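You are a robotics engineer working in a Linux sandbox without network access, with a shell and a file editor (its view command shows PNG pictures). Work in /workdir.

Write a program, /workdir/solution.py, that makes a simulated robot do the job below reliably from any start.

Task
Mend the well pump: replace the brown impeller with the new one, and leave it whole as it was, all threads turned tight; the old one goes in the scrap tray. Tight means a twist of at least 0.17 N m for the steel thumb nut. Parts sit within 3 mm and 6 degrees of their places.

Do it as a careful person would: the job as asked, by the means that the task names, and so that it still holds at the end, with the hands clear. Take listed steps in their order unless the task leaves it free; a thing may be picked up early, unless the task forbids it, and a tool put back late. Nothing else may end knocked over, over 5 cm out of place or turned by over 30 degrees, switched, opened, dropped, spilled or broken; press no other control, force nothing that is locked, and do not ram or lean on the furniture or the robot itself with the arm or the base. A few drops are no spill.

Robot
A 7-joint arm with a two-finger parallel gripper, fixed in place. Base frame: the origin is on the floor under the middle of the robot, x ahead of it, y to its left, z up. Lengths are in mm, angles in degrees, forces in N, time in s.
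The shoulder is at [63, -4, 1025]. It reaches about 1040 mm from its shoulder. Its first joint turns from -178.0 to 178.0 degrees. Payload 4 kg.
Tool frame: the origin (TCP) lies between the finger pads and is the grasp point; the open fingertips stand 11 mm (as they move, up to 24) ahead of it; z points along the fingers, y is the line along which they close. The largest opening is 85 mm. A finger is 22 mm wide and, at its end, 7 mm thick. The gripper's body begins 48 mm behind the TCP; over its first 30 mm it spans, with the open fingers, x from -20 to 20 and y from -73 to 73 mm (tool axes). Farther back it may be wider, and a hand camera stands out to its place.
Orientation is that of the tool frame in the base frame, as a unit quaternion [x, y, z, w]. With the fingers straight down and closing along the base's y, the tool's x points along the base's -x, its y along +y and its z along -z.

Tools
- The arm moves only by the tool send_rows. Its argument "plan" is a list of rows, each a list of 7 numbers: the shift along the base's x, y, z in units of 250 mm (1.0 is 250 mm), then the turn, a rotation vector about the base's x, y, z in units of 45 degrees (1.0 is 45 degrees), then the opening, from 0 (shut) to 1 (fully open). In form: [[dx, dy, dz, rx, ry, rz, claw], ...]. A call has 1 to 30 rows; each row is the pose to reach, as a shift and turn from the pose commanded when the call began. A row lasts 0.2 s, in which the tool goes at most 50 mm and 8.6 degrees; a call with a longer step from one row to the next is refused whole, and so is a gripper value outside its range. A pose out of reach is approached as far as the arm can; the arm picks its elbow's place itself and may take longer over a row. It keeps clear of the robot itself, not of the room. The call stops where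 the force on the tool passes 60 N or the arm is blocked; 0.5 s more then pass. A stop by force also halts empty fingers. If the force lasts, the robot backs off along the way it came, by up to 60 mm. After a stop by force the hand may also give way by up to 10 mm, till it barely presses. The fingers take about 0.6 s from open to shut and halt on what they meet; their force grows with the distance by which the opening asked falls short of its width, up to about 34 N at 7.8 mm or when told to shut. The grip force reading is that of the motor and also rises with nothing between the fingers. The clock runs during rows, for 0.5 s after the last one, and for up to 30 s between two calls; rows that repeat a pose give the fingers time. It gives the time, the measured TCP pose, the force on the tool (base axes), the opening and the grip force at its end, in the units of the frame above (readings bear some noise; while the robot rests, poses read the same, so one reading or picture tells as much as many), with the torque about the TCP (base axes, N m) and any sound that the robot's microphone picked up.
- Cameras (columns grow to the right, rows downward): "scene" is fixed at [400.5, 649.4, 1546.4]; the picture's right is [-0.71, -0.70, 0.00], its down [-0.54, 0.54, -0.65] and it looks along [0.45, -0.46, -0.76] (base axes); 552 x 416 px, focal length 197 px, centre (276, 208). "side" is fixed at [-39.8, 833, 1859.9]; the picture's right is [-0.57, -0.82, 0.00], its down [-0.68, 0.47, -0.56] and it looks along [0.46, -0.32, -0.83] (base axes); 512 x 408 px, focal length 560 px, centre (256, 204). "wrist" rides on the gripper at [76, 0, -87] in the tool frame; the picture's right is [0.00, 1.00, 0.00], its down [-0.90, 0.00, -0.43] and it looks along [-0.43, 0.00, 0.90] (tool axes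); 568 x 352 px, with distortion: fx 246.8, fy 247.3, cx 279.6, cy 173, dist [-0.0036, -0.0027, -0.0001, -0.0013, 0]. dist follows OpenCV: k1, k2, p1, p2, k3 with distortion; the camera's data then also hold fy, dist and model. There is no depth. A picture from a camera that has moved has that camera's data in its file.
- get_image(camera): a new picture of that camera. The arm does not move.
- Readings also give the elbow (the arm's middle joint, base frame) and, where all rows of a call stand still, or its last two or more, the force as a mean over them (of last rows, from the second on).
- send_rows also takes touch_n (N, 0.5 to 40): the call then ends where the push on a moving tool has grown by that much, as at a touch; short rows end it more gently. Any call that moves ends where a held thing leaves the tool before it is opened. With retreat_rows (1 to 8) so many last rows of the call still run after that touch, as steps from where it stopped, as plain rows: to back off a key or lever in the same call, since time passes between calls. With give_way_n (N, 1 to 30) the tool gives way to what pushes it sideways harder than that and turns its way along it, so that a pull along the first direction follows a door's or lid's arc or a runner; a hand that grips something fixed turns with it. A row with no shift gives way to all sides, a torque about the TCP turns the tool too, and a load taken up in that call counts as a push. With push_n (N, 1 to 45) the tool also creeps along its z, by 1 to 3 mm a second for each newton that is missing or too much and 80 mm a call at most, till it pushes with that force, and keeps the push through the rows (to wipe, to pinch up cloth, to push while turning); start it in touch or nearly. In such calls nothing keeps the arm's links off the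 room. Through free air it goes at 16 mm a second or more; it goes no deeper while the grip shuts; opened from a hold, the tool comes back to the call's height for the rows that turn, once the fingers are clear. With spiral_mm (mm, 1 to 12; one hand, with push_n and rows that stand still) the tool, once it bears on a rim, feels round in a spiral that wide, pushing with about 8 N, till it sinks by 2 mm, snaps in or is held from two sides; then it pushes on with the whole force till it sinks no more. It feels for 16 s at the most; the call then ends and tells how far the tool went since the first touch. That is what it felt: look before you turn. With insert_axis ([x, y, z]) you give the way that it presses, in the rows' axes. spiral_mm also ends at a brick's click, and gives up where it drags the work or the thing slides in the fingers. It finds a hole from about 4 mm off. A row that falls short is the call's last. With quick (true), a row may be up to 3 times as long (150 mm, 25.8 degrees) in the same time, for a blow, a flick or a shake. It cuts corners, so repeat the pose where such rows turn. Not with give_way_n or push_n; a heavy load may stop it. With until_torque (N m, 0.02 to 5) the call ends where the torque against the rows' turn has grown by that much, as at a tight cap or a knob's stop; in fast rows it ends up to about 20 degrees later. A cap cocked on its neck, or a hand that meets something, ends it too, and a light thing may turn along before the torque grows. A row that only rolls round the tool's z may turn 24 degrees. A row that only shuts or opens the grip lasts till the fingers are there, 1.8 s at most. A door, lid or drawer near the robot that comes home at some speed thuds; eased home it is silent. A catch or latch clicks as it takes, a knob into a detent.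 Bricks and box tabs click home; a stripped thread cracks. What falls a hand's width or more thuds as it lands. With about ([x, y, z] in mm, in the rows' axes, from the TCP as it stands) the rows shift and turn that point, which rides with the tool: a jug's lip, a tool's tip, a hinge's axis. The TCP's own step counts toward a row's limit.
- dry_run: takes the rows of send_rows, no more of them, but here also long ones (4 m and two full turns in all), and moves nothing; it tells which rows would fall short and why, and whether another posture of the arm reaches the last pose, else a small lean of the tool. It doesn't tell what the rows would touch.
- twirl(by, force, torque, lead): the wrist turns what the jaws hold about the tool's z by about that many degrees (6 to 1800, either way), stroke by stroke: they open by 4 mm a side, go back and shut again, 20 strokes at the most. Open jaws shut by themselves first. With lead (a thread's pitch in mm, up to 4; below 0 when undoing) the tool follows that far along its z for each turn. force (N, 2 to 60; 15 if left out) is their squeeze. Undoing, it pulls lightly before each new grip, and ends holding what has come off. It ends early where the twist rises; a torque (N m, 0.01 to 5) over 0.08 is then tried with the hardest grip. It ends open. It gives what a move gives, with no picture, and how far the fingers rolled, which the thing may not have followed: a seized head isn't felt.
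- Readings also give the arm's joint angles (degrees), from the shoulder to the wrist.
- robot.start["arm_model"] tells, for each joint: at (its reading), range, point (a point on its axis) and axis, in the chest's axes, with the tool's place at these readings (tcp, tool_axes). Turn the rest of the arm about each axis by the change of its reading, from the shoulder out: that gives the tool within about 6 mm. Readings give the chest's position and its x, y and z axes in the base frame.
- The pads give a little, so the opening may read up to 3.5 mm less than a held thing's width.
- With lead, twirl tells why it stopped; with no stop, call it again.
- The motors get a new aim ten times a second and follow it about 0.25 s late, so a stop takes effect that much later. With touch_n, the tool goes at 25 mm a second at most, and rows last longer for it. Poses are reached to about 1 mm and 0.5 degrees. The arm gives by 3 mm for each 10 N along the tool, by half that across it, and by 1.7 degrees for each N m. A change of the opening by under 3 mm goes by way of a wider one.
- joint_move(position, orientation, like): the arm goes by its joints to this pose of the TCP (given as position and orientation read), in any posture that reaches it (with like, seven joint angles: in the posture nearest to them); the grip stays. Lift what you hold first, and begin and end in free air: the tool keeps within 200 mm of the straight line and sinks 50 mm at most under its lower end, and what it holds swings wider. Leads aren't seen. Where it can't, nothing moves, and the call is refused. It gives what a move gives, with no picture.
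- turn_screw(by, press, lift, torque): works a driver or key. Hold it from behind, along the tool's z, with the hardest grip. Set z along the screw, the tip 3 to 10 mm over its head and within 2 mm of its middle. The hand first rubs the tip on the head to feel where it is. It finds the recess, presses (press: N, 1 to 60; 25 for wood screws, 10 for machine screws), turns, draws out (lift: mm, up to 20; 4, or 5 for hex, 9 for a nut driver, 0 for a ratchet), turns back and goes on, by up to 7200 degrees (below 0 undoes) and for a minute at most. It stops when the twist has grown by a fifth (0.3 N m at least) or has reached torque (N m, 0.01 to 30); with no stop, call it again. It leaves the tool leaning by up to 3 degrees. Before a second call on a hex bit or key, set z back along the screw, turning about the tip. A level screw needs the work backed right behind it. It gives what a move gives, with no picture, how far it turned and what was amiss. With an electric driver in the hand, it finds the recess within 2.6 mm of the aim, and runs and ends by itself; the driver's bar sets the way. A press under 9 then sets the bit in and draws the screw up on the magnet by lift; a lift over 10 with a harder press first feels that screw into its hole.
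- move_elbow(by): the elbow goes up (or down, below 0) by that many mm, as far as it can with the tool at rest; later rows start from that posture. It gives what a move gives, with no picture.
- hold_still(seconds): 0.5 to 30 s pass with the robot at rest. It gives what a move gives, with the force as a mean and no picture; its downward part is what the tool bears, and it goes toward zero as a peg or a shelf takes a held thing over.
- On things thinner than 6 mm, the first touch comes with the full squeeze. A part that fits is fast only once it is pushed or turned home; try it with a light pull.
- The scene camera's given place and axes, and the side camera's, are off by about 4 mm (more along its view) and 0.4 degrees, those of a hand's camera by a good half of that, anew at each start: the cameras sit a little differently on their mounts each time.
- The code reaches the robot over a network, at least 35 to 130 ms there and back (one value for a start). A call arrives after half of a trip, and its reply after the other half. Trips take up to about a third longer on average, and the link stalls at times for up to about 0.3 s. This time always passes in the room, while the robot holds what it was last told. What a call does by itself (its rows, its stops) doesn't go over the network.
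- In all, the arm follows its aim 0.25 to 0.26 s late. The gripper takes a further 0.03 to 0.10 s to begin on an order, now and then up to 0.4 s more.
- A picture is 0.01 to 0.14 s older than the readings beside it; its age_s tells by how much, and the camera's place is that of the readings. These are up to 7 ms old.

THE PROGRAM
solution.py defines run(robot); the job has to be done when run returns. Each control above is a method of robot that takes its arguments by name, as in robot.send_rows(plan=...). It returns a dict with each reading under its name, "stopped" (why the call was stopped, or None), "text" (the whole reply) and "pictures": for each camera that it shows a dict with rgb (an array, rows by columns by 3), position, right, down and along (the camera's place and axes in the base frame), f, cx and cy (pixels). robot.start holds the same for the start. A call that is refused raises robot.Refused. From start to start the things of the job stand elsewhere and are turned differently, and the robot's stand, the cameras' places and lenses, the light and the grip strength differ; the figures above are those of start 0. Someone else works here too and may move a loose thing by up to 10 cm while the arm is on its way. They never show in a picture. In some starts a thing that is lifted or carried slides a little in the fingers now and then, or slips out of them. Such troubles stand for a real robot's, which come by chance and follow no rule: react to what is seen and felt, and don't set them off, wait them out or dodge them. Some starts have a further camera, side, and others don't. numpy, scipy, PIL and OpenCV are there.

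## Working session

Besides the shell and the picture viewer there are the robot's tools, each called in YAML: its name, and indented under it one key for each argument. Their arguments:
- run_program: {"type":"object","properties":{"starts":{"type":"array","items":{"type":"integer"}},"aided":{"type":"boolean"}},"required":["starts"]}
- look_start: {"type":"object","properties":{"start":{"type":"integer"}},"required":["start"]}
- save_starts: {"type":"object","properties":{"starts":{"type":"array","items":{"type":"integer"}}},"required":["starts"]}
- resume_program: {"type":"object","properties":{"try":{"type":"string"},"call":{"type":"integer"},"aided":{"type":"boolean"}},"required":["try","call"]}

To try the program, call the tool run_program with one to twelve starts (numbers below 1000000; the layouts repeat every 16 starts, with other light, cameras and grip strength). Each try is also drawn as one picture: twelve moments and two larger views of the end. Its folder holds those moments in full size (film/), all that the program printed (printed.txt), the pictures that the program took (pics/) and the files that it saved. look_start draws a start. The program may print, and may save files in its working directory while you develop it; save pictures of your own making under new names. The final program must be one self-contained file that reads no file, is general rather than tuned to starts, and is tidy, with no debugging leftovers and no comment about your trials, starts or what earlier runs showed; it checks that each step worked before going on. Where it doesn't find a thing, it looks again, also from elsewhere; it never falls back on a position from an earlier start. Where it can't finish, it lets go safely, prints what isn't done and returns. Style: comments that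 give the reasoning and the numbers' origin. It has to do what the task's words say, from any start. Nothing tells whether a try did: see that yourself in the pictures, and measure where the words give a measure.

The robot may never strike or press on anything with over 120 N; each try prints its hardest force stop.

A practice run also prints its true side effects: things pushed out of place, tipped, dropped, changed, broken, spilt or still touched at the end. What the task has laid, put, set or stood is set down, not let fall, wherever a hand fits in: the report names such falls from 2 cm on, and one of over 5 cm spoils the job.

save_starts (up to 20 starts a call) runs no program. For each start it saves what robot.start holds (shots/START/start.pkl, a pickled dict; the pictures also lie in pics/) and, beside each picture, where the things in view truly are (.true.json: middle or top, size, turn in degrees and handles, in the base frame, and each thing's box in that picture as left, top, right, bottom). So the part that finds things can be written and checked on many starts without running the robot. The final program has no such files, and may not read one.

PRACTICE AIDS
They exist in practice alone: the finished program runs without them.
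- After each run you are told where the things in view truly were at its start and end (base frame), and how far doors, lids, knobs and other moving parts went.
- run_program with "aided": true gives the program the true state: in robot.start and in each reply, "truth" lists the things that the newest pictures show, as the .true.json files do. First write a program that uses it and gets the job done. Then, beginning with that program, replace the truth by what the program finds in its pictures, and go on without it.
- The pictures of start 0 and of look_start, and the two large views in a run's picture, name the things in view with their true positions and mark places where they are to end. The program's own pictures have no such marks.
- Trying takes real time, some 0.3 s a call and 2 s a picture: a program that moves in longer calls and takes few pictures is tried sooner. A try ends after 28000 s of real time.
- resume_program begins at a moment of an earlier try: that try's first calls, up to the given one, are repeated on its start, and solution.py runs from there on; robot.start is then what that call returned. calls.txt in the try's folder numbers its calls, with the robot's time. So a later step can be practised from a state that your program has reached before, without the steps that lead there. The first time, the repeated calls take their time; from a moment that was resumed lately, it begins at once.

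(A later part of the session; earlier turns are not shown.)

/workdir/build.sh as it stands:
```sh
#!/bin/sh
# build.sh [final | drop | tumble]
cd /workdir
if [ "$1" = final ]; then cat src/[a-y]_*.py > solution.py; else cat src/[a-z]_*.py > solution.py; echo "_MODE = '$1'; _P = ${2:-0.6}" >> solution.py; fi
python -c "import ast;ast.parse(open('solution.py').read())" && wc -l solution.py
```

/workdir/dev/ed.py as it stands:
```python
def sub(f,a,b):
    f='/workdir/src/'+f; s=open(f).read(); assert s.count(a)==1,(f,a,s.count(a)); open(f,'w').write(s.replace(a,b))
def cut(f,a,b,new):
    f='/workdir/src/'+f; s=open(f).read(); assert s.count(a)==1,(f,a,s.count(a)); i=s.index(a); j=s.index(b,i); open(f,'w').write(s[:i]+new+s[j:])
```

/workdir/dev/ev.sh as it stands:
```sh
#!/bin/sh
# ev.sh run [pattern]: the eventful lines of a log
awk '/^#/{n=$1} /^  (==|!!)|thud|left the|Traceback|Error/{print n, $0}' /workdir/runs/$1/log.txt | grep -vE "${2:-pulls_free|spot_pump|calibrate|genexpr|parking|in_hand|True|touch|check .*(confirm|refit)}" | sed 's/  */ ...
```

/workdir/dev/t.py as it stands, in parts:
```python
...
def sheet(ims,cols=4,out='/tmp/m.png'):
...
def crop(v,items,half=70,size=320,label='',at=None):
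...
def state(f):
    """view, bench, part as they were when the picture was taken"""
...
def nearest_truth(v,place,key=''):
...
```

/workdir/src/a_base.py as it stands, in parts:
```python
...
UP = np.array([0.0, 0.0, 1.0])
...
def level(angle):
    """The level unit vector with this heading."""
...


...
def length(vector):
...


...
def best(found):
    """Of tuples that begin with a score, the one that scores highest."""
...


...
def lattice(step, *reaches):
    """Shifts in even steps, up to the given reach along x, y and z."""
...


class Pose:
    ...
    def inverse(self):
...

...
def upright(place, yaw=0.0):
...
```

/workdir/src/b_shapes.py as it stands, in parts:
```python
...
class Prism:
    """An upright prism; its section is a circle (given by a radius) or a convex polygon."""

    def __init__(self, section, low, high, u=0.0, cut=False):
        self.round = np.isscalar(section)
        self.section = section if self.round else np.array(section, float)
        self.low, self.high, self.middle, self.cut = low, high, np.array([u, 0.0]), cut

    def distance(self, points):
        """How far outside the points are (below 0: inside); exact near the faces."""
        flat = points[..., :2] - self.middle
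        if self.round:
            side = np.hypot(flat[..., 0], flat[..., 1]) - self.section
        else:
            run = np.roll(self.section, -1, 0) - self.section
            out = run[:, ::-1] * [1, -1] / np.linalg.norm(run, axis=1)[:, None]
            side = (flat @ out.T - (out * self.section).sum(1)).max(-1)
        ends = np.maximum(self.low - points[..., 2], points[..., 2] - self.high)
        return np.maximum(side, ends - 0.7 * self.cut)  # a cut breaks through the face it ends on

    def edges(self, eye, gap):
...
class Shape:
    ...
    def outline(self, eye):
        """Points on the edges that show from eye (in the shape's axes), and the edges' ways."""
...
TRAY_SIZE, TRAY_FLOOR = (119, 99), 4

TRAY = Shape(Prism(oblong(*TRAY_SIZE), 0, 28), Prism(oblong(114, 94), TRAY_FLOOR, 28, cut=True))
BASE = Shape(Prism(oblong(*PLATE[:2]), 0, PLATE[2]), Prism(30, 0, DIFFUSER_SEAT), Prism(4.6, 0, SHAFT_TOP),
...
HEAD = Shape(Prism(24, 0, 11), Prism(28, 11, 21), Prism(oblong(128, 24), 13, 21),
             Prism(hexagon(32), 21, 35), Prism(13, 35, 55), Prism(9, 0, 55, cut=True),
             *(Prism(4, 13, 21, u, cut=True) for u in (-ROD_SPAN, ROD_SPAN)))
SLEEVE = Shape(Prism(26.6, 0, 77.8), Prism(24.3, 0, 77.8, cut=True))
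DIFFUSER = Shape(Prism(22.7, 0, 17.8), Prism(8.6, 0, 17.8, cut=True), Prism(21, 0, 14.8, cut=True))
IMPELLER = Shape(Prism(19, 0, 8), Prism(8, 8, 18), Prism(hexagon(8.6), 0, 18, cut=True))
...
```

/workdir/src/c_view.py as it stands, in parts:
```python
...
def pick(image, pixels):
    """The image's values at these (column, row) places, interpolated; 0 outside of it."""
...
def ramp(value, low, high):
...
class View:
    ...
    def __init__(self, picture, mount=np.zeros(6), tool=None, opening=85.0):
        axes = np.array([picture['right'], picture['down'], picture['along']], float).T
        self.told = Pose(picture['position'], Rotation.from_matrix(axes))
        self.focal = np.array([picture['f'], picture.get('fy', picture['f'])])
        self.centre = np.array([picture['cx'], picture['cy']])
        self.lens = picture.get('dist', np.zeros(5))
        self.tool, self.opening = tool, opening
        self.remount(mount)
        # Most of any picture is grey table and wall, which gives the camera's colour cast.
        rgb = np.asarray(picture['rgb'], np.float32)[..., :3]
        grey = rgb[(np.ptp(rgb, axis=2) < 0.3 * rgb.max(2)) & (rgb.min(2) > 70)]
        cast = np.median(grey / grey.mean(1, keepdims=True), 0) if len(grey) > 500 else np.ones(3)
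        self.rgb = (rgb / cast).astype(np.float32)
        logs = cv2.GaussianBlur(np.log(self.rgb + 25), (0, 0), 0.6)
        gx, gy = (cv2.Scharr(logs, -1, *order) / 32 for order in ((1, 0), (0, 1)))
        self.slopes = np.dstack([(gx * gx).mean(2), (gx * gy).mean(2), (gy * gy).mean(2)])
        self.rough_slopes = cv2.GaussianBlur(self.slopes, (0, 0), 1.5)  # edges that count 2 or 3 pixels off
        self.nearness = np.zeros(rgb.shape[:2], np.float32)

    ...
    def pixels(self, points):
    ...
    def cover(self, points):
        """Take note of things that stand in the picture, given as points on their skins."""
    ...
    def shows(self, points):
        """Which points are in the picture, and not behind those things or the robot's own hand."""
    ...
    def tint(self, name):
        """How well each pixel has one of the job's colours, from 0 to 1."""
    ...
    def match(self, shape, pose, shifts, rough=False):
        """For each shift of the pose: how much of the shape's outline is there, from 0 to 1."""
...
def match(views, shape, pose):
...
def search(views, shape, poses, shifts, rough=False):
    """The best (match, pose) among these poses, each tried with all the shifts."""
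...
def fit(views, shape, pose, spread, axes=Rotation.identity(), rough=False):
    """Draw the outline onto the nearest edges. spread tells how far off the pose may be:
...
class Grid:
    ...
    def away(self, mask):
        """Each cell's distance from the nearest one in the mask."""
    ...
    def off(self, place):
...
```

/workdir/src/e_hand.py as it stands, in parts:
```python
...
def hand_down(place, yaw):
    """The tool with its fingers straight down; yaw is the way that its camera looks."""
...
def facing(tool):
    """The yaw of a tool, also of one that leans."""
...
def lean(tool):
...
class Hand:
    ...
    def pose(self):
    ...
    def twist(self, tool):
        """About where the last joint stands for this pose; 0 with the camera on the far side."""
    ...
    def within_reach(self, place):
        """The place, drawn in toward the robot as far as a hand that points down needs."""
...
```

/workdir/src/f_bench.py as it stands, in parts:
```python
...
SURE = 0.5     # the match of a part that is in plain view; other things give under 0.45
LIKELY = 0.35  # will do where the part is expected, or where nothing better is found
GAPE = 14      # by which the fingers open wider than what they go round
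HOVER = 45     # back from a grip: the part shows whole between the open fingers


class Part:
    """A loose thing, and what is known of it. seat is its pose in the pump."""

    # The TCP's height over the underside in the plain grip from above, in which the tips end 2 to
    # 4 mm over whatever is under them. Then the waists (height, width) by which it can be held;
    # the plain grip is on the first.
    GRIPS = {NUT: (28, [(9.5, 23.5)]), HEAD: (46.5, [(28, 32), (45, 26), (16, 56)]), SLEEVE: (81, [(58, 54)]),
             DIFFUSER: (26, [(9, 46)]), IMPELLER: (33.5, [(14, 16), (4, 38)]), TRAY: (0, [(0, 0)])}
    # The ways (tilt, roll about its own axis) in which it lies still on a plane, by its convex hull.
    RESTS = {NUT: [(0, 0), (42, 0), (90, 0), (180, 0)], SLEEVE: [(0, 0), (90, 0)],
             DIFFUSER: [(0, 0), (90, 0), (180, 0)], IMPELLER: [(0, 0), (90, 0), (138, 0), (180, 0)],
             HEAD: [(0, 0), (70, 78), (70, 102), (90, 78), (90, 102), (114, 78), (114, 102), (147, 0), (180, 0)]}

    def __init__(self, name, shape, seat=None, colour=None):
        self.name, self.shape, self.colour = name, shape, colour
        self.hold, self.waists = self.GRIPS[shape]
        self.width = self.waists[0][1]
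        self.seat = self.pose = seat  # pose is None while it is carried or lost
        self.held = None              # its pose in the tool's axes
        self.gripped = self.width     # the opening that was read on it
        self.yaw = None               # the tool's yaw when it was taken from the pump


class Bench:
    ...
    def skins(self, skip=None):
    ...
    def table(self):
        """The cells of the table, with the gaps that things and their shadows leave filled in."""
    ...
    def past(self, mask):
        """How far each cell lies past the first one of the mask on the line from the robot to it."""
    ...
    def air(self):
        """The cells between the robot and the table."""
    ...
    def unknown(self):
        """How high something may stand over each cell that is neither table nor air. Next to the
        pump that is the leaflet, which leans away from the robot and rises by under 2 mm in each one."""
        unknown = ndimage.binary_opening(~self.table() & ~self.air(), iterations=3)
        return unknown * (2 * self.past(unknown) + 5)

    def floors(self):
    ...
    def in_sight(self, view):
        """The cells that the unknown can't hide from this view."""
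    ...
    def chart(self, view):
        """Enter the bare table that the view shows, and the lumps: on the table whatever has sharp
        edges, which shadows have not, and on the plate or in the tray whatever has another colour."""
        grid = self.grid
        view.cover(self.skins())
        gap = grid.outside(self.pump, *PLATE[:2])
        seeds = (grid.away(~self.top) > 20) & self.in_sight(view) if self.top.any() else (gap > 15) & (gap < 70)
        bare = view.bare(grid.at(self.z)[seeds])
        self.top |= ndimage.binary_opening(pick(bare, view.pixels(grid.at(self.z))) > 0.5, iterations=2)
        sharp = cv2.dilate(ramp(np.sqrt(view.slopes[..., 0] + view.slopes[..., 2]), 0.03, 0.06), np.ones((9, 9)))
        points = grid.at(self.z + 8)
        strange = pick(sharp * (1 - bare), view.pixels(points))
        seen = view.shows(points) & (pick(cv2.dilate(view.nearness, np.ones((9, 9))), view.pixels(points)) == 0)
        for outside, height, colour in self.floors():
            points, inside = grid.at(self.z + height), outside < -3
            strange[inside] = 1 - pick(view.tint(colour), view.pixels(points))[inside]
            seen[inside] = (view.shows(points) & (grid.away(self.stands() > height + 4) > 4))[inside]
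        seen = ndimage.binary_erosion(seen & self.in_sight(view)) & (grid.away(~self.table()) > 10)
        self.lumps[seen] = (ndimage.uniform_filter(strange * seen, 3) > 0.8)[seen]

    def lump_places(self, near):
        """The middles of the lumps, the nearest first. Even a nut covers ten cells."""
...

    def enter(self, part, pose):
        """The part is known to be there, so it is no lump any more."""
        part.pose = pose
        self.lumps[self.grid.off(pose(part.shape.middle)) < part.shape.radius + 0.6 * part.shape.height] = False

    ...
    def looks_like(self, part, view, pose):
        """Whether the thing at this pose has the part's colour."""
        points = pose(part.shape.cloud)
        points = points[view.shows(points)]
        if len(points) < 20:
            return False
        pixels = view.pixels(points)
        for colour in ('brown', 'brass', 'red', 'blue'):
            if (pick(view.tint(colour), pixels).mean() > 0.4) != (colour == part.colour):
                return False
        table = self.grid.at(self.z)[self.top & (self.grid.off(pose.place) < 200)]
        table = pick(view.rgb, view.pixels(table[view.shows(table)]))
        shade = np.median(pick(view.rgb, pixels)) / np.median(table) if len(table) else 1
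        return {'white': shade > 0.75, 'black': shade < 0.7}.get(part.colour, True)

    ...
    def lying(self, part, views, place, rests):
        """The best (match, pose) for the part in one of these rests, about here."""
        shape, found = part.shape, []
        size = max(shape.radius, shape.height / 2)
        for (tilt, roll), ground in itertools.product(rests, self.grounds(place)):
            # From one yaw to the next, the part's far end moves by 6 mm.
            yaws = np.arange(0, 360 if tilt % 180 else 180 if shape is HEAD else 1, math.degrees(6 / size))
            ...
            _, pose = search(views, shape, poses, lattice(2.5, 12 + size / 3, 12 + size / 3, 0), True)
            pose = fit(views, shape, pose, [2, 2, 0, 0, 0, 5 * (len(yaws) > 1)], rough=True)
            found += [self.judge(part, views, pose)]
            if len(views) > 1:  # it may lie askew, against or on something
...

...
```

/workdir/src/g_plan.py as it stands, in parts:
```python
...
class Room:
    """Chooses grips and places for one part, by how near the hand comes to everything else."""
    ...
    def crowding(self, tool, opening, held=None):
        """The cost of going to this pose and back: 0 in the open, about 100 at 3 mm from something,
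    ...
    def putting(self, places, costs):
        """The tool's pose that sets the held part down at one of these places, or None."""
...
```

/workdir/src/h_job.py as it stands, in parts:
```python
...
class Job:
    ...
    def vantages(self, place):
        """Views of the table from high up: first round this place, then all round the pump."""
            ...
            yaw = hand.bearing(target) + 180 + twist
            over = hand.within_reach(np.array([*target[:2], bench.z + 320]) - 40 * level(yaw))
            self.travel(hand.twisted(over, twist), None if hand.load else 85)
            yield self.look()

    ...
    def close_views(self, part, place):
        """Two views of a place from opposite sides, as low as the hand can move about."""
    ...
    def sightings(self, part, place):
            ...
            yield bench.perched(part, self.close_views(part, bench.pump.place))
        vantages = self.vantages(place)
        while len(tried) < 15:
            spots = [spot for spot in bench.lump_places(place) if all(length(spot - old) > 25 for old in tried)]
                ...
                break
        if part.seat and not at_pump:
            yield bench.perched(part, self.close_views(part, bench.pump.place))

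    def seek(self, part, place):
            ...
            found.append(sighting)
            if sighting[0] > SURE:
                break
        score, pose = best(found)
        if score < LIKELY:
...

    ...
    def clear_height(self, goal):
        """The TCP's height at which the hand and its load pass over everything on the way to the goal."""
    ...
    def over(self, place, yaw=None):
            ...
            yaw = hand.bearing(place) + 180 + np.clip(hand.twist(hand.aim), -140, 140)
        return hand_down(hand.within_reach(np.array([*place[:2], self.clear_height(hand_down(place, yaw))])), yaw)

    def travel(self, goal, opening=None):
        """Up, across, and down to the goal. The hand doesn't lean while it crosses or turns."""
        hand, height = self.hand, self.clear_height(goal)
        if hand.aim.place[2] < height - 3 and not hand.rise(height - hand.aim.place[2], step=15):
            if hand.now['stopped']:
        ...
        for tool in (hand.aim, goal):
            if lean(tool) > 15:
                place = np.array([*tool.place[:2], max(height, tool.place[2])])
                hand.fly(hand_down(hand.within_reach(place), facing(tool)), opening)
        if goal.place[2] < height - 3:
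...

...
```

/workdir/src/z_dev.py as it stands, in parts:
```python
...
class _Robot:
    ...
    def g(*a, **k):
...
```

View /tmp/m.png

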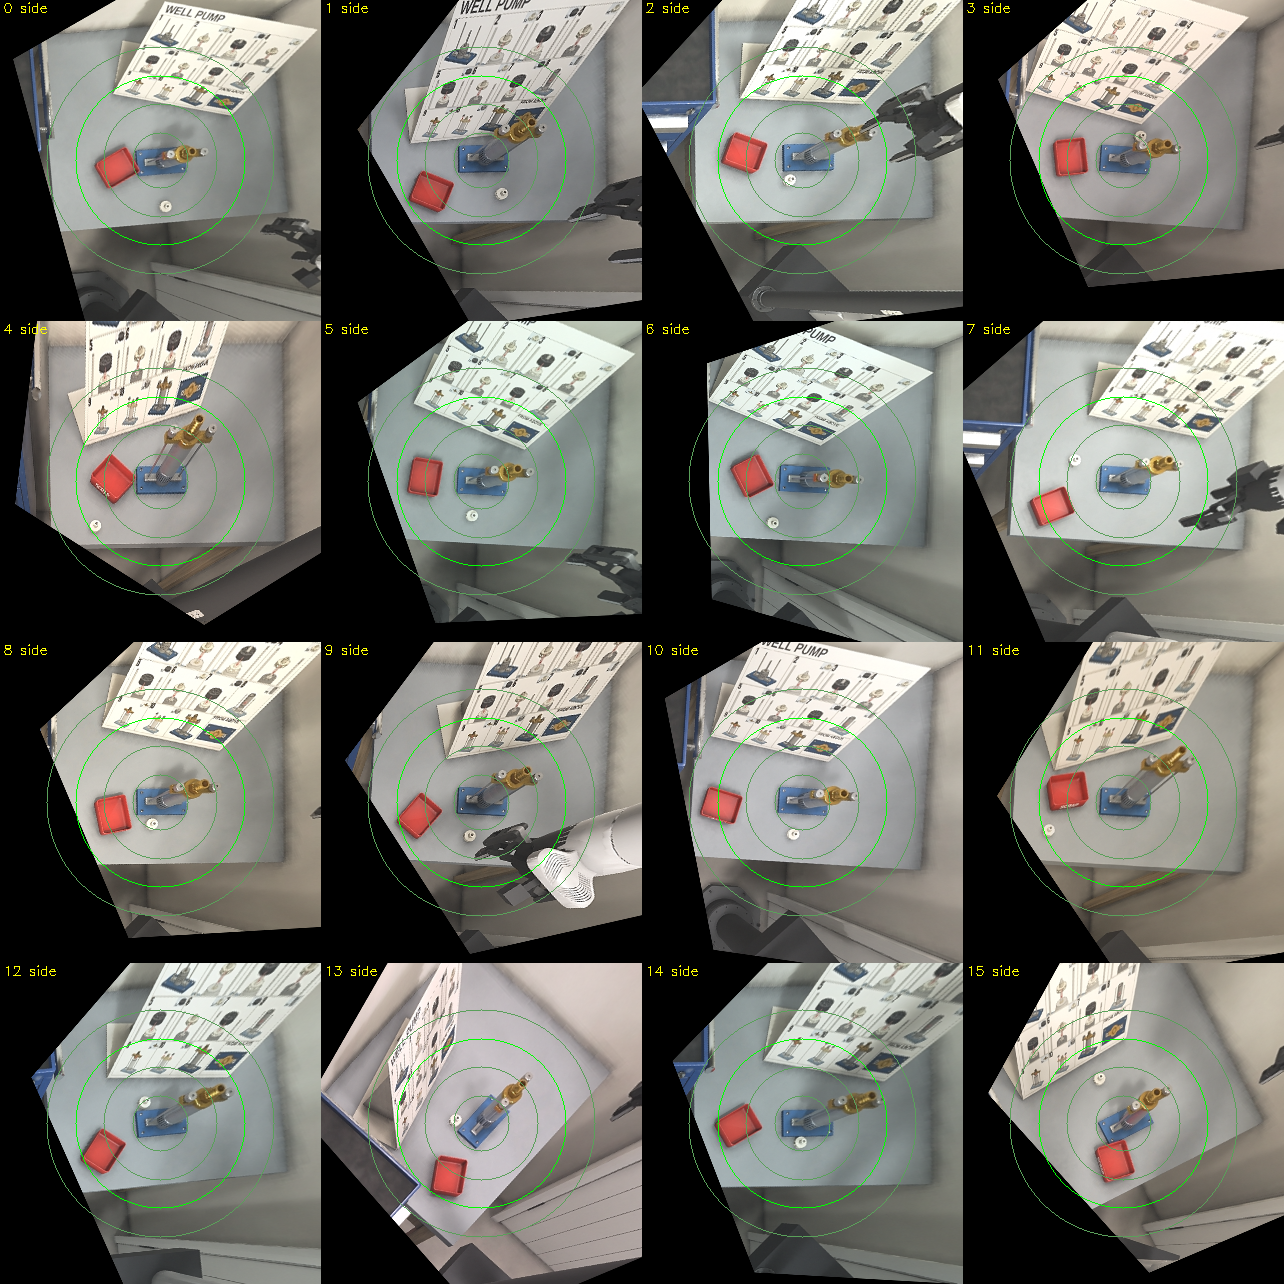

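```bash
cd /workdir && cat > /tmp/t31.py <<'E'
exec(open('/workdir/dev/t.py').read())
v1,B,part=state('runs/013_start1/015_close_views_head.pkl'); v2,B,part=state('runs/013_start1/016_close_views_head.pkl')
print(B.lump_places(np.array([620,395,720])))
spot=B.lump_places(np.array([650,430,720]))[0]
ims=[]
for rest in Part.RESTS[HEAD]:
    t=time.time(); s,p=B.lying(part,[v1,v2],spot,[rest]); print(rest,round(s,2),p(HEAD.middle),round(p.tilt,1),round(time.time()-t,1), [round(match([v],HEAD,p),2) for v in (v1,v2)])
    if s>0.4: ims+= [crop(v,[(HEAD,p)],half=90,size=480) for v in (v1,v2)]
print(nearest_truth(v2,spot,'head'))
v,B2,_=state('runs/013_start1/012_vantages_head.pkl'); print(B2.lump_places(np.array([620,395,720])), B2.tray.pose.place, nearest_truth(v,B2.tray.pose.place,'tray'))
sheet(ims[:4],2)
E
python /tmp/t31.py
```

```text
[array([662.11, 430.56, 720.  ])]
(0, 0) 0.24 [661.01 431.01 747.5 ] 0.0 1.0 [np.float64(0.16), np.float64(0.31)]
(70, 78) 0.37 [666.18 424.6  751.91] 70.0 1.6 [np.float64(0.48), np.float64(0.26)]
(70, 102) 0.34 [667.2  425.26 751.95] 70.0 1.6 [np.float64(0.46), np.float64(0.22)]
(90, 78) 0.26 [667.   422.08 747.95] 90.0 1.6 [np.float64(0.25), np.float64(0.28)]
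(90, 102) 0.27 [651.84 440.06 747.97] 90.0 1.6 [np.float64(0.23), np.float64(0.3)]
(114, 78) 0.45 [653.99 439.52 742.89] 114.0 1.7 [np.float64(0.56), np.float64(0.35)]
(114, 102) 0.49 [653.67 439.36 742.91] 114.0 1.6 [np.float64(0.57), np.float64(0.4)]
(147, 0) 0.2 [695.76 462.68 750.14] 147.0 1.7 [np.float64(0.17), np.float64(0.24)]
(180, 0) 0.2 [659.04 436.47 747.5 ] 180.0 1.0 [np.float64(0.2), np.float64(0.19)]
{'name': 'brass pump head', 'centre': [653.0, 440.0, 743.0], 'size': [128.0, 56.0, 55.0], 'yaw': -141.0, 'tilt': 113, 'foot_top_z': [702.0, 783.0]}
[array([368.54, 565.01, 720.  ])] [294.78 548.38 720.  ] None
```

View /tmp/m.png

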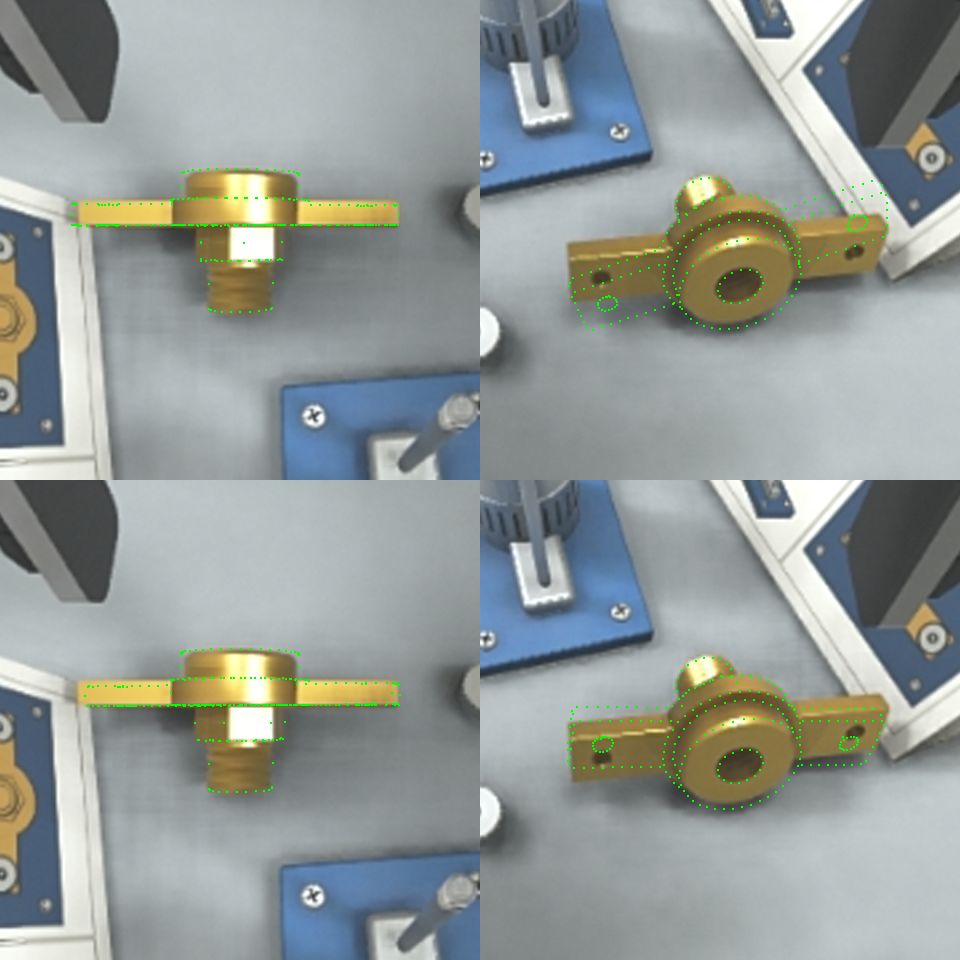

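```bash
cd /workdir && cat > /tmp/e1.py <<'E'
exec(open('/workdir/dev/ed.py').read())
sub('b_shapes.py','''    """An upright prism; its section is a circle (given by a radius) or a convex polygon."""

    def __init__(self, section, low, high, u=0.0, cut=False):''','''    """An upright prism; its section is a circle (given by a radius) or a convex polygon.
    One that is cut out is open at its 'top', at its 'bottom', or right 'through'."""

    def __init__(self, section, low, high, u=0.0, cut=None):''')
sub('b_shapes.py','''        ends = np.maximum(self.low - points[..., 2], points[..., 2] - self.high)
        return np.maximum(side, ends - 0.7 * self.cut)  # a cut breaks through the face it ends on
''','''        low = -math.inf if self.cut in ('bottom', 'through') else self.low
        high = math.inf if self.cut in ('top', 'through') else self.high
        return np.maximum(side, np.maximum(low - points[..., 2], points[..., 2] - high))
''')
s=open('/workdir/src/b_shapes.py').read()
s=s.replace("TRAY_FLOOR, 28, cut=True","TRAY_FLOOR, 28, cut='top'").replace("14.8, cut=True","14.8, cut='bottom'").replace("cut=True","cut='through'")
open('/workdir/src/b_shapes.py','w').write(s)

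sub('f_bench.py','''HOVER = 45     # back from a grip: the part shows whole between the open fingers
''','''HOVER = 45     # back from a grip: the part shows whole between the open fingers
ROOM = 400     # half the table's width; farther from the pump there may be walls
''')
sub('f_bench.py','''HEAD: [(0, 0), (70, 78), (70, 102), (90, 78), (90, 102), (114, 78), (114, 102), (147, 0), (180, 0)]}''',
 '''HEAD: [(0, 0), (70, 90), (90, 90), (114, 90), (147, 0), (180, 0)]}''')
sub('f_bench.py','''        unknown = ndimage.binary_opening(~self.table() & ~self.air(), iterations=3)
        return unknown * (2 * self.past(unknown) + 5)
''','''        air = self.air()
        unknown = ndimage.binary_opening(~self.table() & ~air, iterations=3)
        return np.where((self.grid.off(self.pump.place) > ROOM) & ~air, 1e3, unknown * (2 * self.past(unknown) + 5))

    def drawn_in(self, place):
        """The nearest place at which the hand has room to turn round: its camera stands out by 110 mm."""
        out = (place - self.pump.place) * [1, 1, 0]
        return place - out * max(0, 1 - (ROOM - 115) / (length(out) + 1e-9))
''')
sub('f_bench.py','''        seen = ndimage.binary_erosion(seen & self.in_sight(view)) & (grid.away(~self.table()) > 10)
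''','''        seen = ndimage.binary_erosion(seen & self.in_sight(view))
        seen &= (grid.away(~self.table()) > 10) & (grid.off(self.pump.place) < ROOM - 15)
''')
sub('f_bench.py','''            pose = fit(views, shape, pose, [2, 2, 0, 0, 0, 5 * (len(yaws) > 1)], rough=True)
''','''            if shape is HEAD and roll:  # on its round parts it rolls till either ear is down
                rolled = [pose * upright([0, 0, 0], angle) for angle in range(-12, 13, 2)]
                _, pose = search(views, shape, rolled, lattice(1.5, 3, 3, 0), True)
            pose = fit(views, shape, pose, [2, 2, 0, 0, 0, 5 * (len(yaws) > 1)], rough=True)
''')
sub('h_job.py','''            over = hand.within_reach(np.array([*target[:2], bench.z + 320]) - 40 * level(yaw))
''','''            over = hand.within_reach(bench.drawn_in(np.array([*target[:2], bench.z + 320]) - 40 * level(yaw)))
''')
cut('h_job.py','''        vantages = self.vantages(place)
        while len''','''        if part.seat and not at_pump''','''        for _ in self.vantages(place):
            yield 0.0, None
            for spot in bench.lump_places(place)[:5]:
                # A lump seems to shift, or goes, when it is seen from another side.
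                if any(length(spot - old) < 25 for old in tried) or bench.lump_at(spot) is None:
                    continue
                views = self.close_views(part, spot)
                tried += [spot, bench.lump_at(spot, spot)]
                yield bench.lying(part, views, tried[-1], Part.RESTS[part.shape])
''')
sub('f_bench.py','''    def enter(self, part, pose):''','''    def lump_at(self, place, otherwise=None):
        """The middle of the lump that is at this place."""
        return next((lump for lump in self.lump_places(place) if length(lump - place) < 40), otherwise)

    def enter(self, part, pose):''')
sub('h_job.py','''            if sighting[0] > SURE:
                break
''','''            # The longer nothing better turns up, the less is asked of the best so far.
            if best(found)[0] > max(SURE + 0.04 - 0.02 * len(found), LIKELY + 0.05):
                break
''')
sub('h_job.py','''        return hand_down(hand.within_reach(np.array([*place[:2], self.clear_height(hand_down(place, yaw))])), yaw)
''','''        place = self.bench.drawn_in(place)
        return hand_down(hand.within_reach(np.array([*place[:2], self.clear_height(hand_down(place, yaw))])), yaw)
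''')
sub('h_job.py','''        """Up, across, and down to the goal. The hand doesn't lean while it crosses or turns."""
        hand, height = self.hand, self.clear_height(goal)
''','''        """Up, across, and down to the goal. The hand doesn't cross while it leans, nor turn near a wall."""
        hand, height = self.hand, self.clear_height(goal)
        turns = abs(hand.twist(goal) - hand.twist(hand.aim)) > 15
''')
sub('h_job.py','''            if lean(tool) > 15:
                place = np.array([*tool.place[:2], max(height, tool.place[2])])
                hand.fly''','''            place = self.bench.drawn_in(np.array([*tool.place[:2], max(height, tool.place[2])]))
            if lean(tool) > 15 or (turns and length((place - tool.place)[:2]) > 5):
                hand.fly''')
E
python /tmp/e1.py && python /tmp/t31.py && ls runs/013_start3 | tail -12; dev/ev.sh 013_start3 | tail
```

```text
[array([662.11, 430.56, 720.  ])]
(0, 0) 0.24 [661.01 431.01 747.5 ] 0.0 1.1 [np.float64(0.16), np.float64(0.31)]
(70, 90) 0.42 [666.94 424.45 750.74] 69.2 1.8 [np.float64(0.48), np.float64(0.45)]
(90, 90) 0.27 [667.9  423.18 747.96] 90.0 1.7 [np.float64(0.25), np.float64(0.29)]
(114, 90) 0.56 [653.95 439.55 743.06] 114.0 1.7 [np.float64(0.57), np.float64(0.55)]
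(147, 0) 0.2 [695.76 462.68 750.14] 147.0 1.6 [np.float64(0.17), np.float64(0.24)]
(180, 0) 0.2 [659.04 436.47 747.5 ] 180.0 0.9 [np.float64(0.2), np.float64(0.19)]
{'name': 'brass pump head', 'centre': [653.0, 440.0, 743.0], 'size': [128.0, 56.0, 55.0], 'yaw': -141.0, 'tilt': 113, 'foot_top_z': [702.0, 783.0]}
[array([368.54, 565.01, 720.  ])] [294.78 548.38 720.  ] None
018_check_hold_impeller.pkl
019_check_hold_impeller.pkl
020_check_hold_impeller.pkl
021_check_hold_impeller.pkl
022_check_hold_impeller.pkl
calls.txt
film
film.png
log.txt
pics
printed.txt
solution.py
#152 == check (head) -> (0.00, P([538.76 344.54 720. ] yaw 110.5 tilt 0.0)) take_stock
#152 == find (head) -> (0.00, None) take_stock
#192 !! scrap (impeller) Failed('the brown impeller could not be laid in the tray')
```

```bash
cd /workdir && grep -n "^#15[0-3]" runs/013_start3/log.txt | cut -c1-150; cat > /tmp/t32.py <<'E'
exec(open('/workdir/dev/t.py').read())
v,B,old=state('runs/013_start3/019_check_hold_impeller.pkl')
shifts = lattice(12, 24, 12, 0)
t=time.time(); g=Room(B, old).putting(B.tray.pose(shifts + TRAY_FLOOR * UP), np.linalg.norm(shifts, axis=1)); print(g and (g.place,facing(g),B.tray.pose.inverse()(g.place), Room(B,old).crowding(g,old.gripped+GAPE,old.held)), time.time()-t)
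ims=[]
for f in sorted(glob.glob('runs/013_start3/01[3-9]*.pkl'))[:6]:
    v,B,p=state(f); im=v.raw.copy()
    for th in B.things:
        if th.pose and th.pose is not th.seat:
            pts,_=v.outline(th.shape,th.pose); 
            for q in v.pixels(pts).astype(int):
                if 0<=q[0]<568 and 0<=q[1]<352: im[q[1],q[0]]=(0,255,0)
    im=im[::-1,::-1].copy(); cv2.putText(im,f.split('/')[-1],(3,12),0,.45,(255,255,0)); ims.append(im)
sheet(ims,2)
E
python /tmp/t32.py
```

```text
181:#150 park>travel>rise>move t358 [370.7, 427.4, 965.1] y-75.1 l0.1 F [0.4, -0.2, -4.1] Tz -0.01 op 53.0  
182:#151 park>travel>fly>move t361 [505.1, 249.0, 965.0] y-105.8 l0.1 F [-0.1, 0.4, -3.1] Tz 0.01 op 53.0  
183:#152 PIC 014_check_hold_sleeve.pkl
188:#153 park>set_down>travel>fly>move t364 [505.0, 249.2, 965.2] y-105.8 l0.0 F [0.1, 0.6, -3.3] Tz -0.01 op 53.0  
(array([227.04, 558.93, 757.3 ]), -61.61698411466544, array([-0.06, -0.13, 37.3 ]), np.float64(62.165688973035955)) 0.423229455947876
```

View /tmp/m.png

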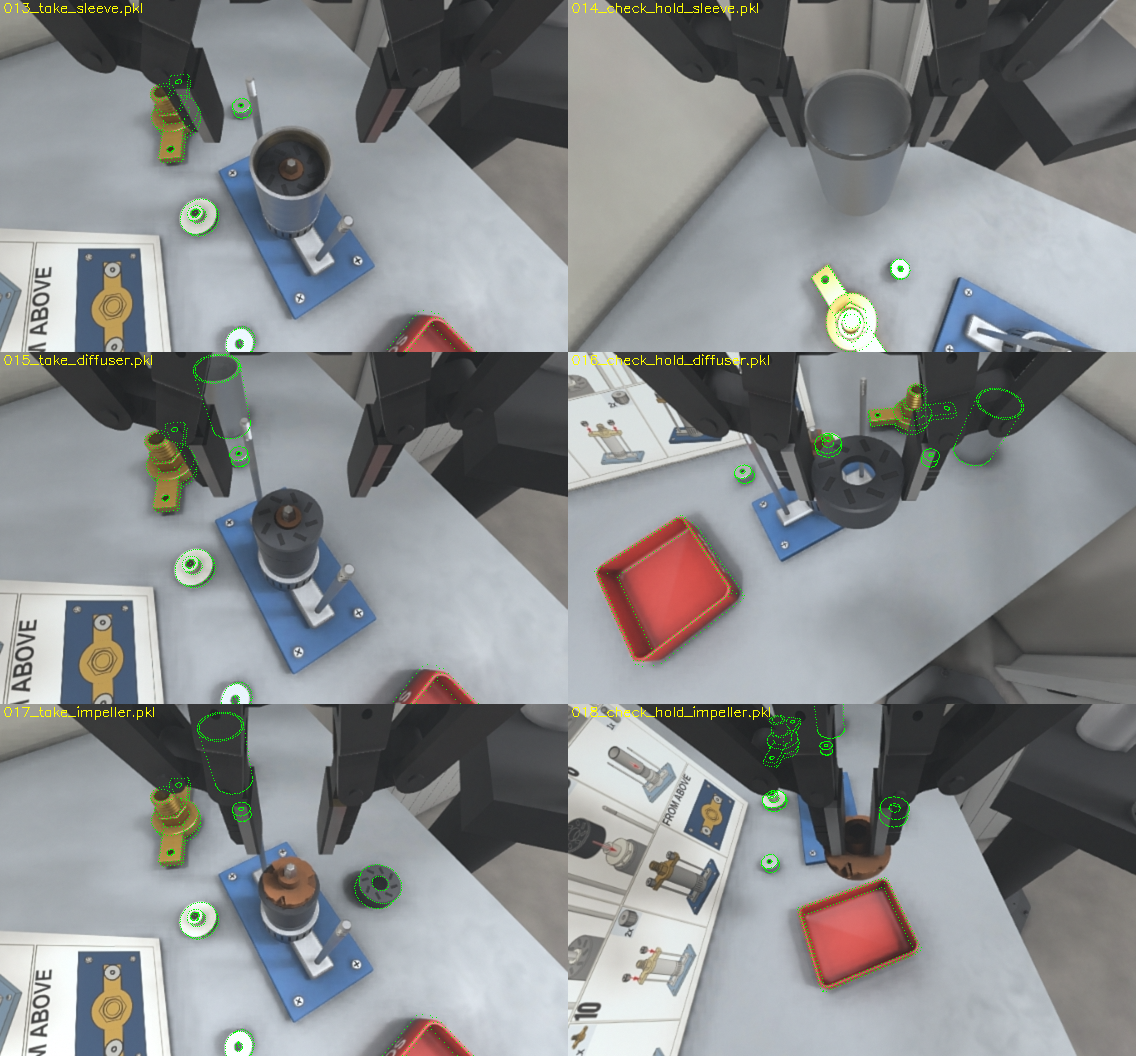

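```bash
cd /workdir && cat > /tmp/e2.py <<'E'
exec(open('/workdir/dev/ed.py').read())
sub('c_view.py','''        self.rgb = (rgb / cast).astype(np.float32)
''','''        self.rgb, self.glare = (rgb / cast).astype(np.float32), ramp(rgb[..., :2].min(2), 235, 250)
''')
sub('f_bench.py','''        pixels = view.pixels(points)
        for colour in''','''        pixels = view.pixels(points)
        if part.colour == 'brass' and pick(view.glare, pixels).mean() > 0.3:  # it mirrors the lamp
            return True
        for colour in''')
E
python /tmp/e2.py && ./build.sh
```

```text
1803 solution.py
```

run_program:
  starts: [1,3,4,8]
  aided: true

```text
start 1: the program ran to its end; ended at 567 s after 282 calls; force stops 0; side effects: none; picture: runs/014_start1/film.png
truly, at the start (base frame, mm): impeller middle [471.0, 368.0, 729.0], turned 75.0 degrees; steel sleeve middle [513.0, 498.0, 803.0], turned -45.0 degrees; brass pump head middle [513.0, 498.0, 859.0], turned -45.0 degrees; steel thumb nut middle [476.0, 535.0, 860.0], turned -45.0 degrees; steel thumb nut middle [550.0, 462.0, 860.0], turned -45.0 degrees; scrap tray top [297.0, 550.0, 724.0], turned 112.0 degrees
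truly, at the end (base frame, mm): black diffuser middle [512.0, 498.0, 785.0], turned -46.0 degrees; black diffuser middle [513.0, 498.0, 803.0], turned -45.0 degrees; impeller middle [513.0, 499.0, 822.0], turned 15.0 degrees; black diffuser middle [514.0, 499.0, 821.0], turned -52.0 degrees; steel sleeve middle [395.0, 537.0, 747.0], turned -9.0 degrees; brass pump head middle [632.0, 402.0, 747.0], turned -100.0 degrees; steel thumb nut middle [584.0, 354.0, 727.0], turned 155.0 degrees; steel thumb nut middle [416.0, 462.0, 727.0], turned -168.0 degrees; brown impeller middle [294.0, 549.0, 733.0], turned 21.0 degrees; scrap tray top [295.0, 550.0, 724.0], turned 112.0 degrees; pump leaflet middle [598.0, 655.0, 853.0], turned -40.0 degrees; scrap tray middle [295.0, 550.0, 734.0], turned 112.0 degrees
The sleeve is neither in the fingers nor in its place; looking for it.
Stopped: the sleeve is not to be seen.
Not done: close the pump, tighten the nuts, check the scrap tray.

start 3: the program ran to its end; ended at 1036 s after 557 calls; force stops 0; side effects: none; picture: runs/014_start3/film.png
truly, at the start (base frame, mm): impeller middle [464.0, 454.0, 729.0], turned -151.0 degrees; steel sleeve middle [371.0, 428.0, 803.0], turned -45.0 degrees; brass pump head middle [371.0, 428.0, 859.0], turned -45.0 degrees; steel thumb nut middle [335.0, 464.0, 860.0], turned -45.0 degrees; steel thumb nut middle [408.0, 391.0, 860.0], turned -45.0 degrees; scrap tray top [227.0, 559.0, 724.0], turned 55.0 degrees; scrap tray middle [227.0, 559.0, 734.0], turned 55.0 degrees
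truly, at the end (base frame, mm): impeller middle [371.0, 427.0, 822.0], turned -44.0 degrees; steel sleeve middle [372.0, 427.0, 803.0], turned -49.0 degrees; brass pump head middle [371.0, 427.0, 859.0], turned -45.0 degrees; steel thumb nut middle [335.0, 464.0, 860.0], turned 28.0 degrees; steel thumb nut middle [408.0, 391.0, 860.0], turned -36.0 degrees; brown impeller middle [226.0, 559.0, 733.0], turned -32.0 degrees; scrap tray top [227.0, 559.0, 724.0], turned 55.0 degrees; scrap tray middle [227.0, 559.0, 734.0], turned 55.0 degrees; pump leaflet middle [461.0, 711.0, 853.0], turned -57.0 degrees
The pump is mended.

start 4: the program ran to its end; ended at 1090 s after 567 calls; force stops 0; side effects: none; picture: runs/014_start4/film.png
truly, at the start (base frame, mm): impeller middle [169.0, 480.0, 729.0], turned -48.0 degrees; steel sleeve middle [442.0, 428.0, 803.0], turned -45.0 degrees; brass pump head middle [442.0, 428.0, 859.0], turned -45.0 degrees; steel thumb nut middle [405.0, 464.0, 860.0], turned -45.0 degrees; steel thumb nut middle [479.0, 391.0, 860.0], turned -45.0 degrees; scrap tray top [317.0, 546.0, 724.0], turned -89.0 degrees
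truly, at the end (base frame, mm): impeller middle [442.0, 428.0, 822.0], turned -103.0 degrees; steel sleeve middle [442.0, 427.0, 803.0], turned -47.0 degrees; brass pump head middle [443.0, 427.0, 859.0], turned -45.0 degrees; steel thumb nut middle [405.0, 464.0, 860.0], turned -103.0 degrees; steel thumb nut middle [479.0, 391.0, 860.0], turned -53.0 degrees; brown impeller middle [317.0, 545.0, 733.0], turned 19.0 degrees; scrap tray top [317.0, 546.0, 724.0], turned -89.0 degrees; scrap tray middle [317.0, 546.0, 734.0], turned -89.0 degrees; pump leaflet middle [575.0, 688.0, 853.0], turned -28.0 degrees
The nut is neither in the fingers nor in its place; looking for it.
The nut is neither in the fingers nor in its place; looking for it.
The pump is mended.

start 8: the program ran to its end; ended at 982 s after 524 calls; force stops 0; side effects: none; picture: runs/014_start8/film.png
truly, at the start (base frame, mm): impeller middle [399.0, 433.0, 729.0], turned 165.0 degrees; steel sleeve middle [477.0, 463.0, 803.0], turned -45.0 degrees; brass pump head middle [477.0, 463.0, 859.0], turned -45.0 degrees; steel thumb nut middle [441.0, 500.0, 860.0], turned -45.0 degrees; steel thumb nut middle [514.0, 426.0, 860.0], turned -45.0 degrees; scrap tray top [319.0, 555.0, 724.0], turned 56.0 degrees; scrap tray middle [319.0, 555.0, 734.0], turned 56.0 degrees
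truly, at the end (base frame, mm): impeller middle [478.0, 463.0, 822.0], turned 75.0 degrees; steel sleeve middle [477.0, 463.0, 803.0], turned -54.0 degrees; brass pump head middle [477.0, 462.0, 859.0], turned -45.0 degrees; steel thumb nut middle [441.0, 500.0, 860.0], turned -1.0 degrees; steel thumb nut middle [514.0, 426.0, 860.0], turned -36.0 degrees; brown impeller middle [320.0, 553.0, 733.0], turned -10.0 degrees; scrap tray top [319.0, 555.0, 724.0], turned 56.0 degrees; scrap tray middle [319.0, 555.0, 734.0], turned 56.0 degrees; pump leaflet middle [714.0, 670.0, 853.0], turned -57.0 degrees
The pump is mended.
```

```bash
cd /workdir; for k in 1 3 4 8; do echo "--- $k"; dev/ev.sh 014_start$k; done
```

```text
--- 1
#254 #254 refit>lower_onto>travel>rise>move t506 [412.0, 596.7, 901] y-0.1 l0.5 F [-0.3, 0.0, 1] Tz 0.01 op 0.0 stopped in row 8: the held thing left 
#255 !! lower_onto (sleeve) Lost()
#255 !! refit (sleeve) Lost()
#262 == lying (sleeve) -> (0.35, P([374.67 501.38 746] yaw 33.7 tilt 90.0)) 
#280 == perched (sleeve) -> (0.23, P([532.7 485.8 796] yaw 135.0 tilt 42.0)) [8s] 
#280 !! seek (sleeve) Failed('the sleeve is not to be seen')
--- 3
#152 == check (head) -> (0.00, P([527.74 332.23 720. ] yaw 110.2 tilt 0.0)) take_stock
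#152 == find (head) -> (0.00, None) take_stock
#290 == check (nut) -> (0.03, P([387.27 543.59 720. ] yaw 60.2 tilt 0.0)) take_stock
#290 == find (nut) -> (0.00, None) take_stock
#298 == lying (nut) -> (0.71, P([428.29 475.22 720. ] yaw 0.0 tilt 0.0)) 
#298 == SEEK nut pump-rel [ -6.55 -73.64 7] tilt 0 ('err', ([-0.29, -0.22, -0]), 'true tilt', 0)
#300 == any_grip (nut) -> (P([435.31 475.04 746] yaw -0.0 tilt 170.0), 23.50) [2s] 
#324 == lying (nut) -> (0.71, P([504.15 415.89 720. ] yaw 0.0 tilt 0.0)) 
#324 == SEEK nut pump-rel [-102.15 -85.27 7] tilt 0 ('err', ([-0.15, 0.11, -0]), 'true tilt', 0)
#505 == tighten (nut) -> 150 
#530 == tighten (nut) -> 65 
#541 == tighten (nut) -> 15 
#553 == tighten (nut) -> 20 
--- 4
#121 #121 park>set_down>travel>fly>move t318 [573.5, 343.2, 778] y-101.1 l0.2 F [-0.6, 0.0, -0] Tz -0.01 op 0.0 stopped in row 9: the held thing left 
#121 | heard: thud
#122 !! set_down (nut) Lost()
#130 == lying (nut) -> (0.73, P([576.22 342.37 720] yaw 0.0 tilt 0.0)) 
#130 == SEEK nut pump-rel [-154.95 -34.2 7] tilt 0 ('err', ([-0.22, 0.63, -0]), 'true tilt', 0)
#145 #145 park>set_down>travel>fly>move t359 [574.1, 356.2, 795] y-190.4 l0.2 F [-0.4, -1.1, -2] Tz -0.03 op 0.2 stopped in row 9: the held thing left
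#145 | heard: thud
#146 !! set_down (nut) Lost()
#154 == lying (nut) -> (0.73, P([574.49 355.6 720] yaw 0.0 tilt 0.0)) 
#154 == SEEK nut pump-rel [-144.4 -42.36 7] tilt 0 ('err', ([-0.49, 0.4 , -0]), 'true tilt', 0)
#506 == tighten (nut) -> 95 
#537 == tighten (nut) -> 95 
#550 == tighten (nut) -> 5 
#563 == tighten (nut) -> 20 
--- 8
#470 == tighten (nut) -> 180 
#498 == tighten (nut) -> 80 
#508 == tighten (nut) -> 10 
#519 == tighten (nut) -> 5 
```

View /workdir/runs/014_start1/film.png

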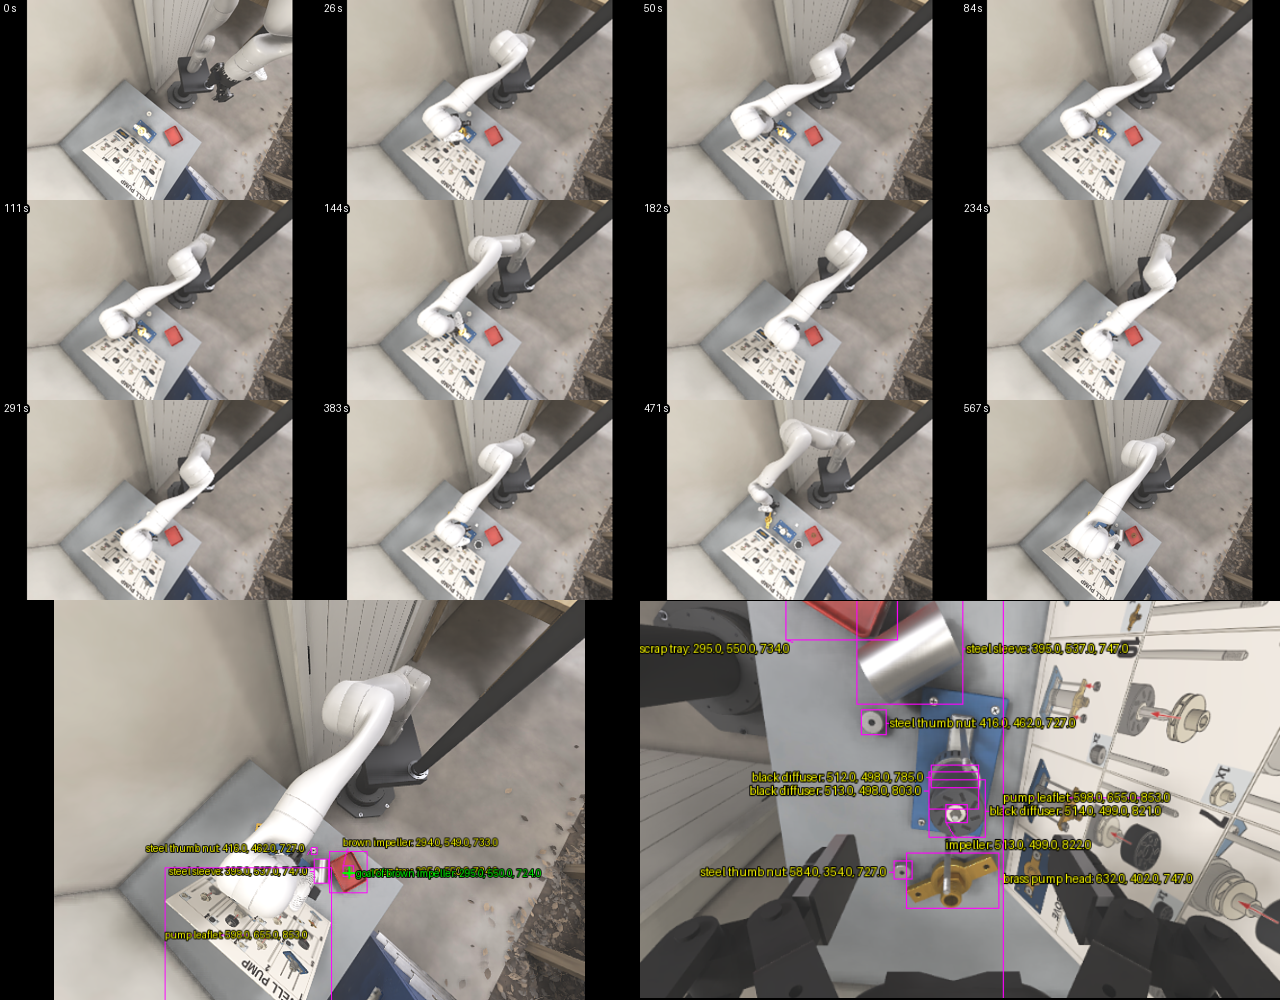

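```bash
cd /workdir && ls runs/014_start1 | sed -n 28,50p | tr '\n' ' '; cat > /tmp/t33.py <<'E'
exec(open('/workdir/dev/t.py').read())
fs=sorted(glob.glob('runs/014_start1/*close_views_sleeve.pkl'))
v1,B,part=state(fs[0]); v2,B,part=state(fs[1]); ims=[]
spot=B.lump_places(np.array([395,537,720]))[0]; print(spot)
s,p=B.lying(part,[v1,v2],spot,[(90,0)]); print(round(s,2),p(SLEEVE.middle),p.axis,[round(match([v],SLEEVE,p),2) for v in (v1,v2)], nearest_truth(v1,spot,'sleeve'), nearest_truth(v2,spot,'sleeve'))
ims+=[crop(v,[(SLEEVE,p)],half=80,size=480) for v in (v1,v2)]
v,B,part=state('runs/014_start3/014_check_hold_sleeve.pkl'); h=[t for t in B.things if t.name=='head'][0]; v.cover(B.skins(h))
pts=h.pose(HEAD.cloud); px=v.pixels(pts[v.shows(pts)]); print(pick(v.glare,px).mean(), [(c,pick(v.tint(c),px).mean()) for c in ('brass','brown','red','blue')], np.quantile(pick(v.raw.copy(),px),[.1,.3,.5,.7,.9],axis=0), match([v],HEAD,h.pose))
ims+=[crop(v,[(HEAD,h.pose)],half=80,size=480)]
sheet(ims,3)
E
python /tmp/t33.py
```

```text
027_refit_diffuser.pkl 028_confirm_sleeve.pkl 029_confirm_sleeve.pkl 030_vantages_sleeve.pkl 031_close_views_sleeve.pkl 032_close_views_sleeve.pkl 033_vantages_sleeve.pkl 034_vantages_sleeve.pkl 035_vantages_sleeve.pkl 036_vantages_sleeve.pkl 037_vantages_sleeve.pkl 038_vantages_sleeve.pkl 039_close_views_sleeve.pkl 040_close_views_sleeve.pkl calls.txt film film.png log.txt pics printed.txt solution.py [392.64 553.3  720.1 ]
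0.46 [394.94 537.89 746.7 ] [0.17 0.99 0.  ] [np.float64(0.52), np.float64(0.4)] {'name': 'steel sleeve', 'centre': [395.0, 537.0, 747.0], 'size': [54.0, 54.0, 78.0], 'yaw': -9.0, 'tilt': 90, 'foot_top_z': [719.0, 775.0]} {'name': 'steel sleeve', 'centre': [395.0, 537.0, 747.0], 'size': [54.0, 54.0, 78.0], 'yaw': -9.0, 'tilt': 90, 'foot_top_z': [719.0, 775.0]}
0.029034434 [('brass', np.float32(0.26547107)), ('brown', np.float32(3.6152254e-05)), ('red', np.float32(0.0)), ('blue', np.float32(0.0))] [[168. 158. 103.]
 [212. 196. 132.]
 [228. 221. 174.]
 [233. 239. 219.]
 [236. 244. 246.]] 0.5856287913595953
```

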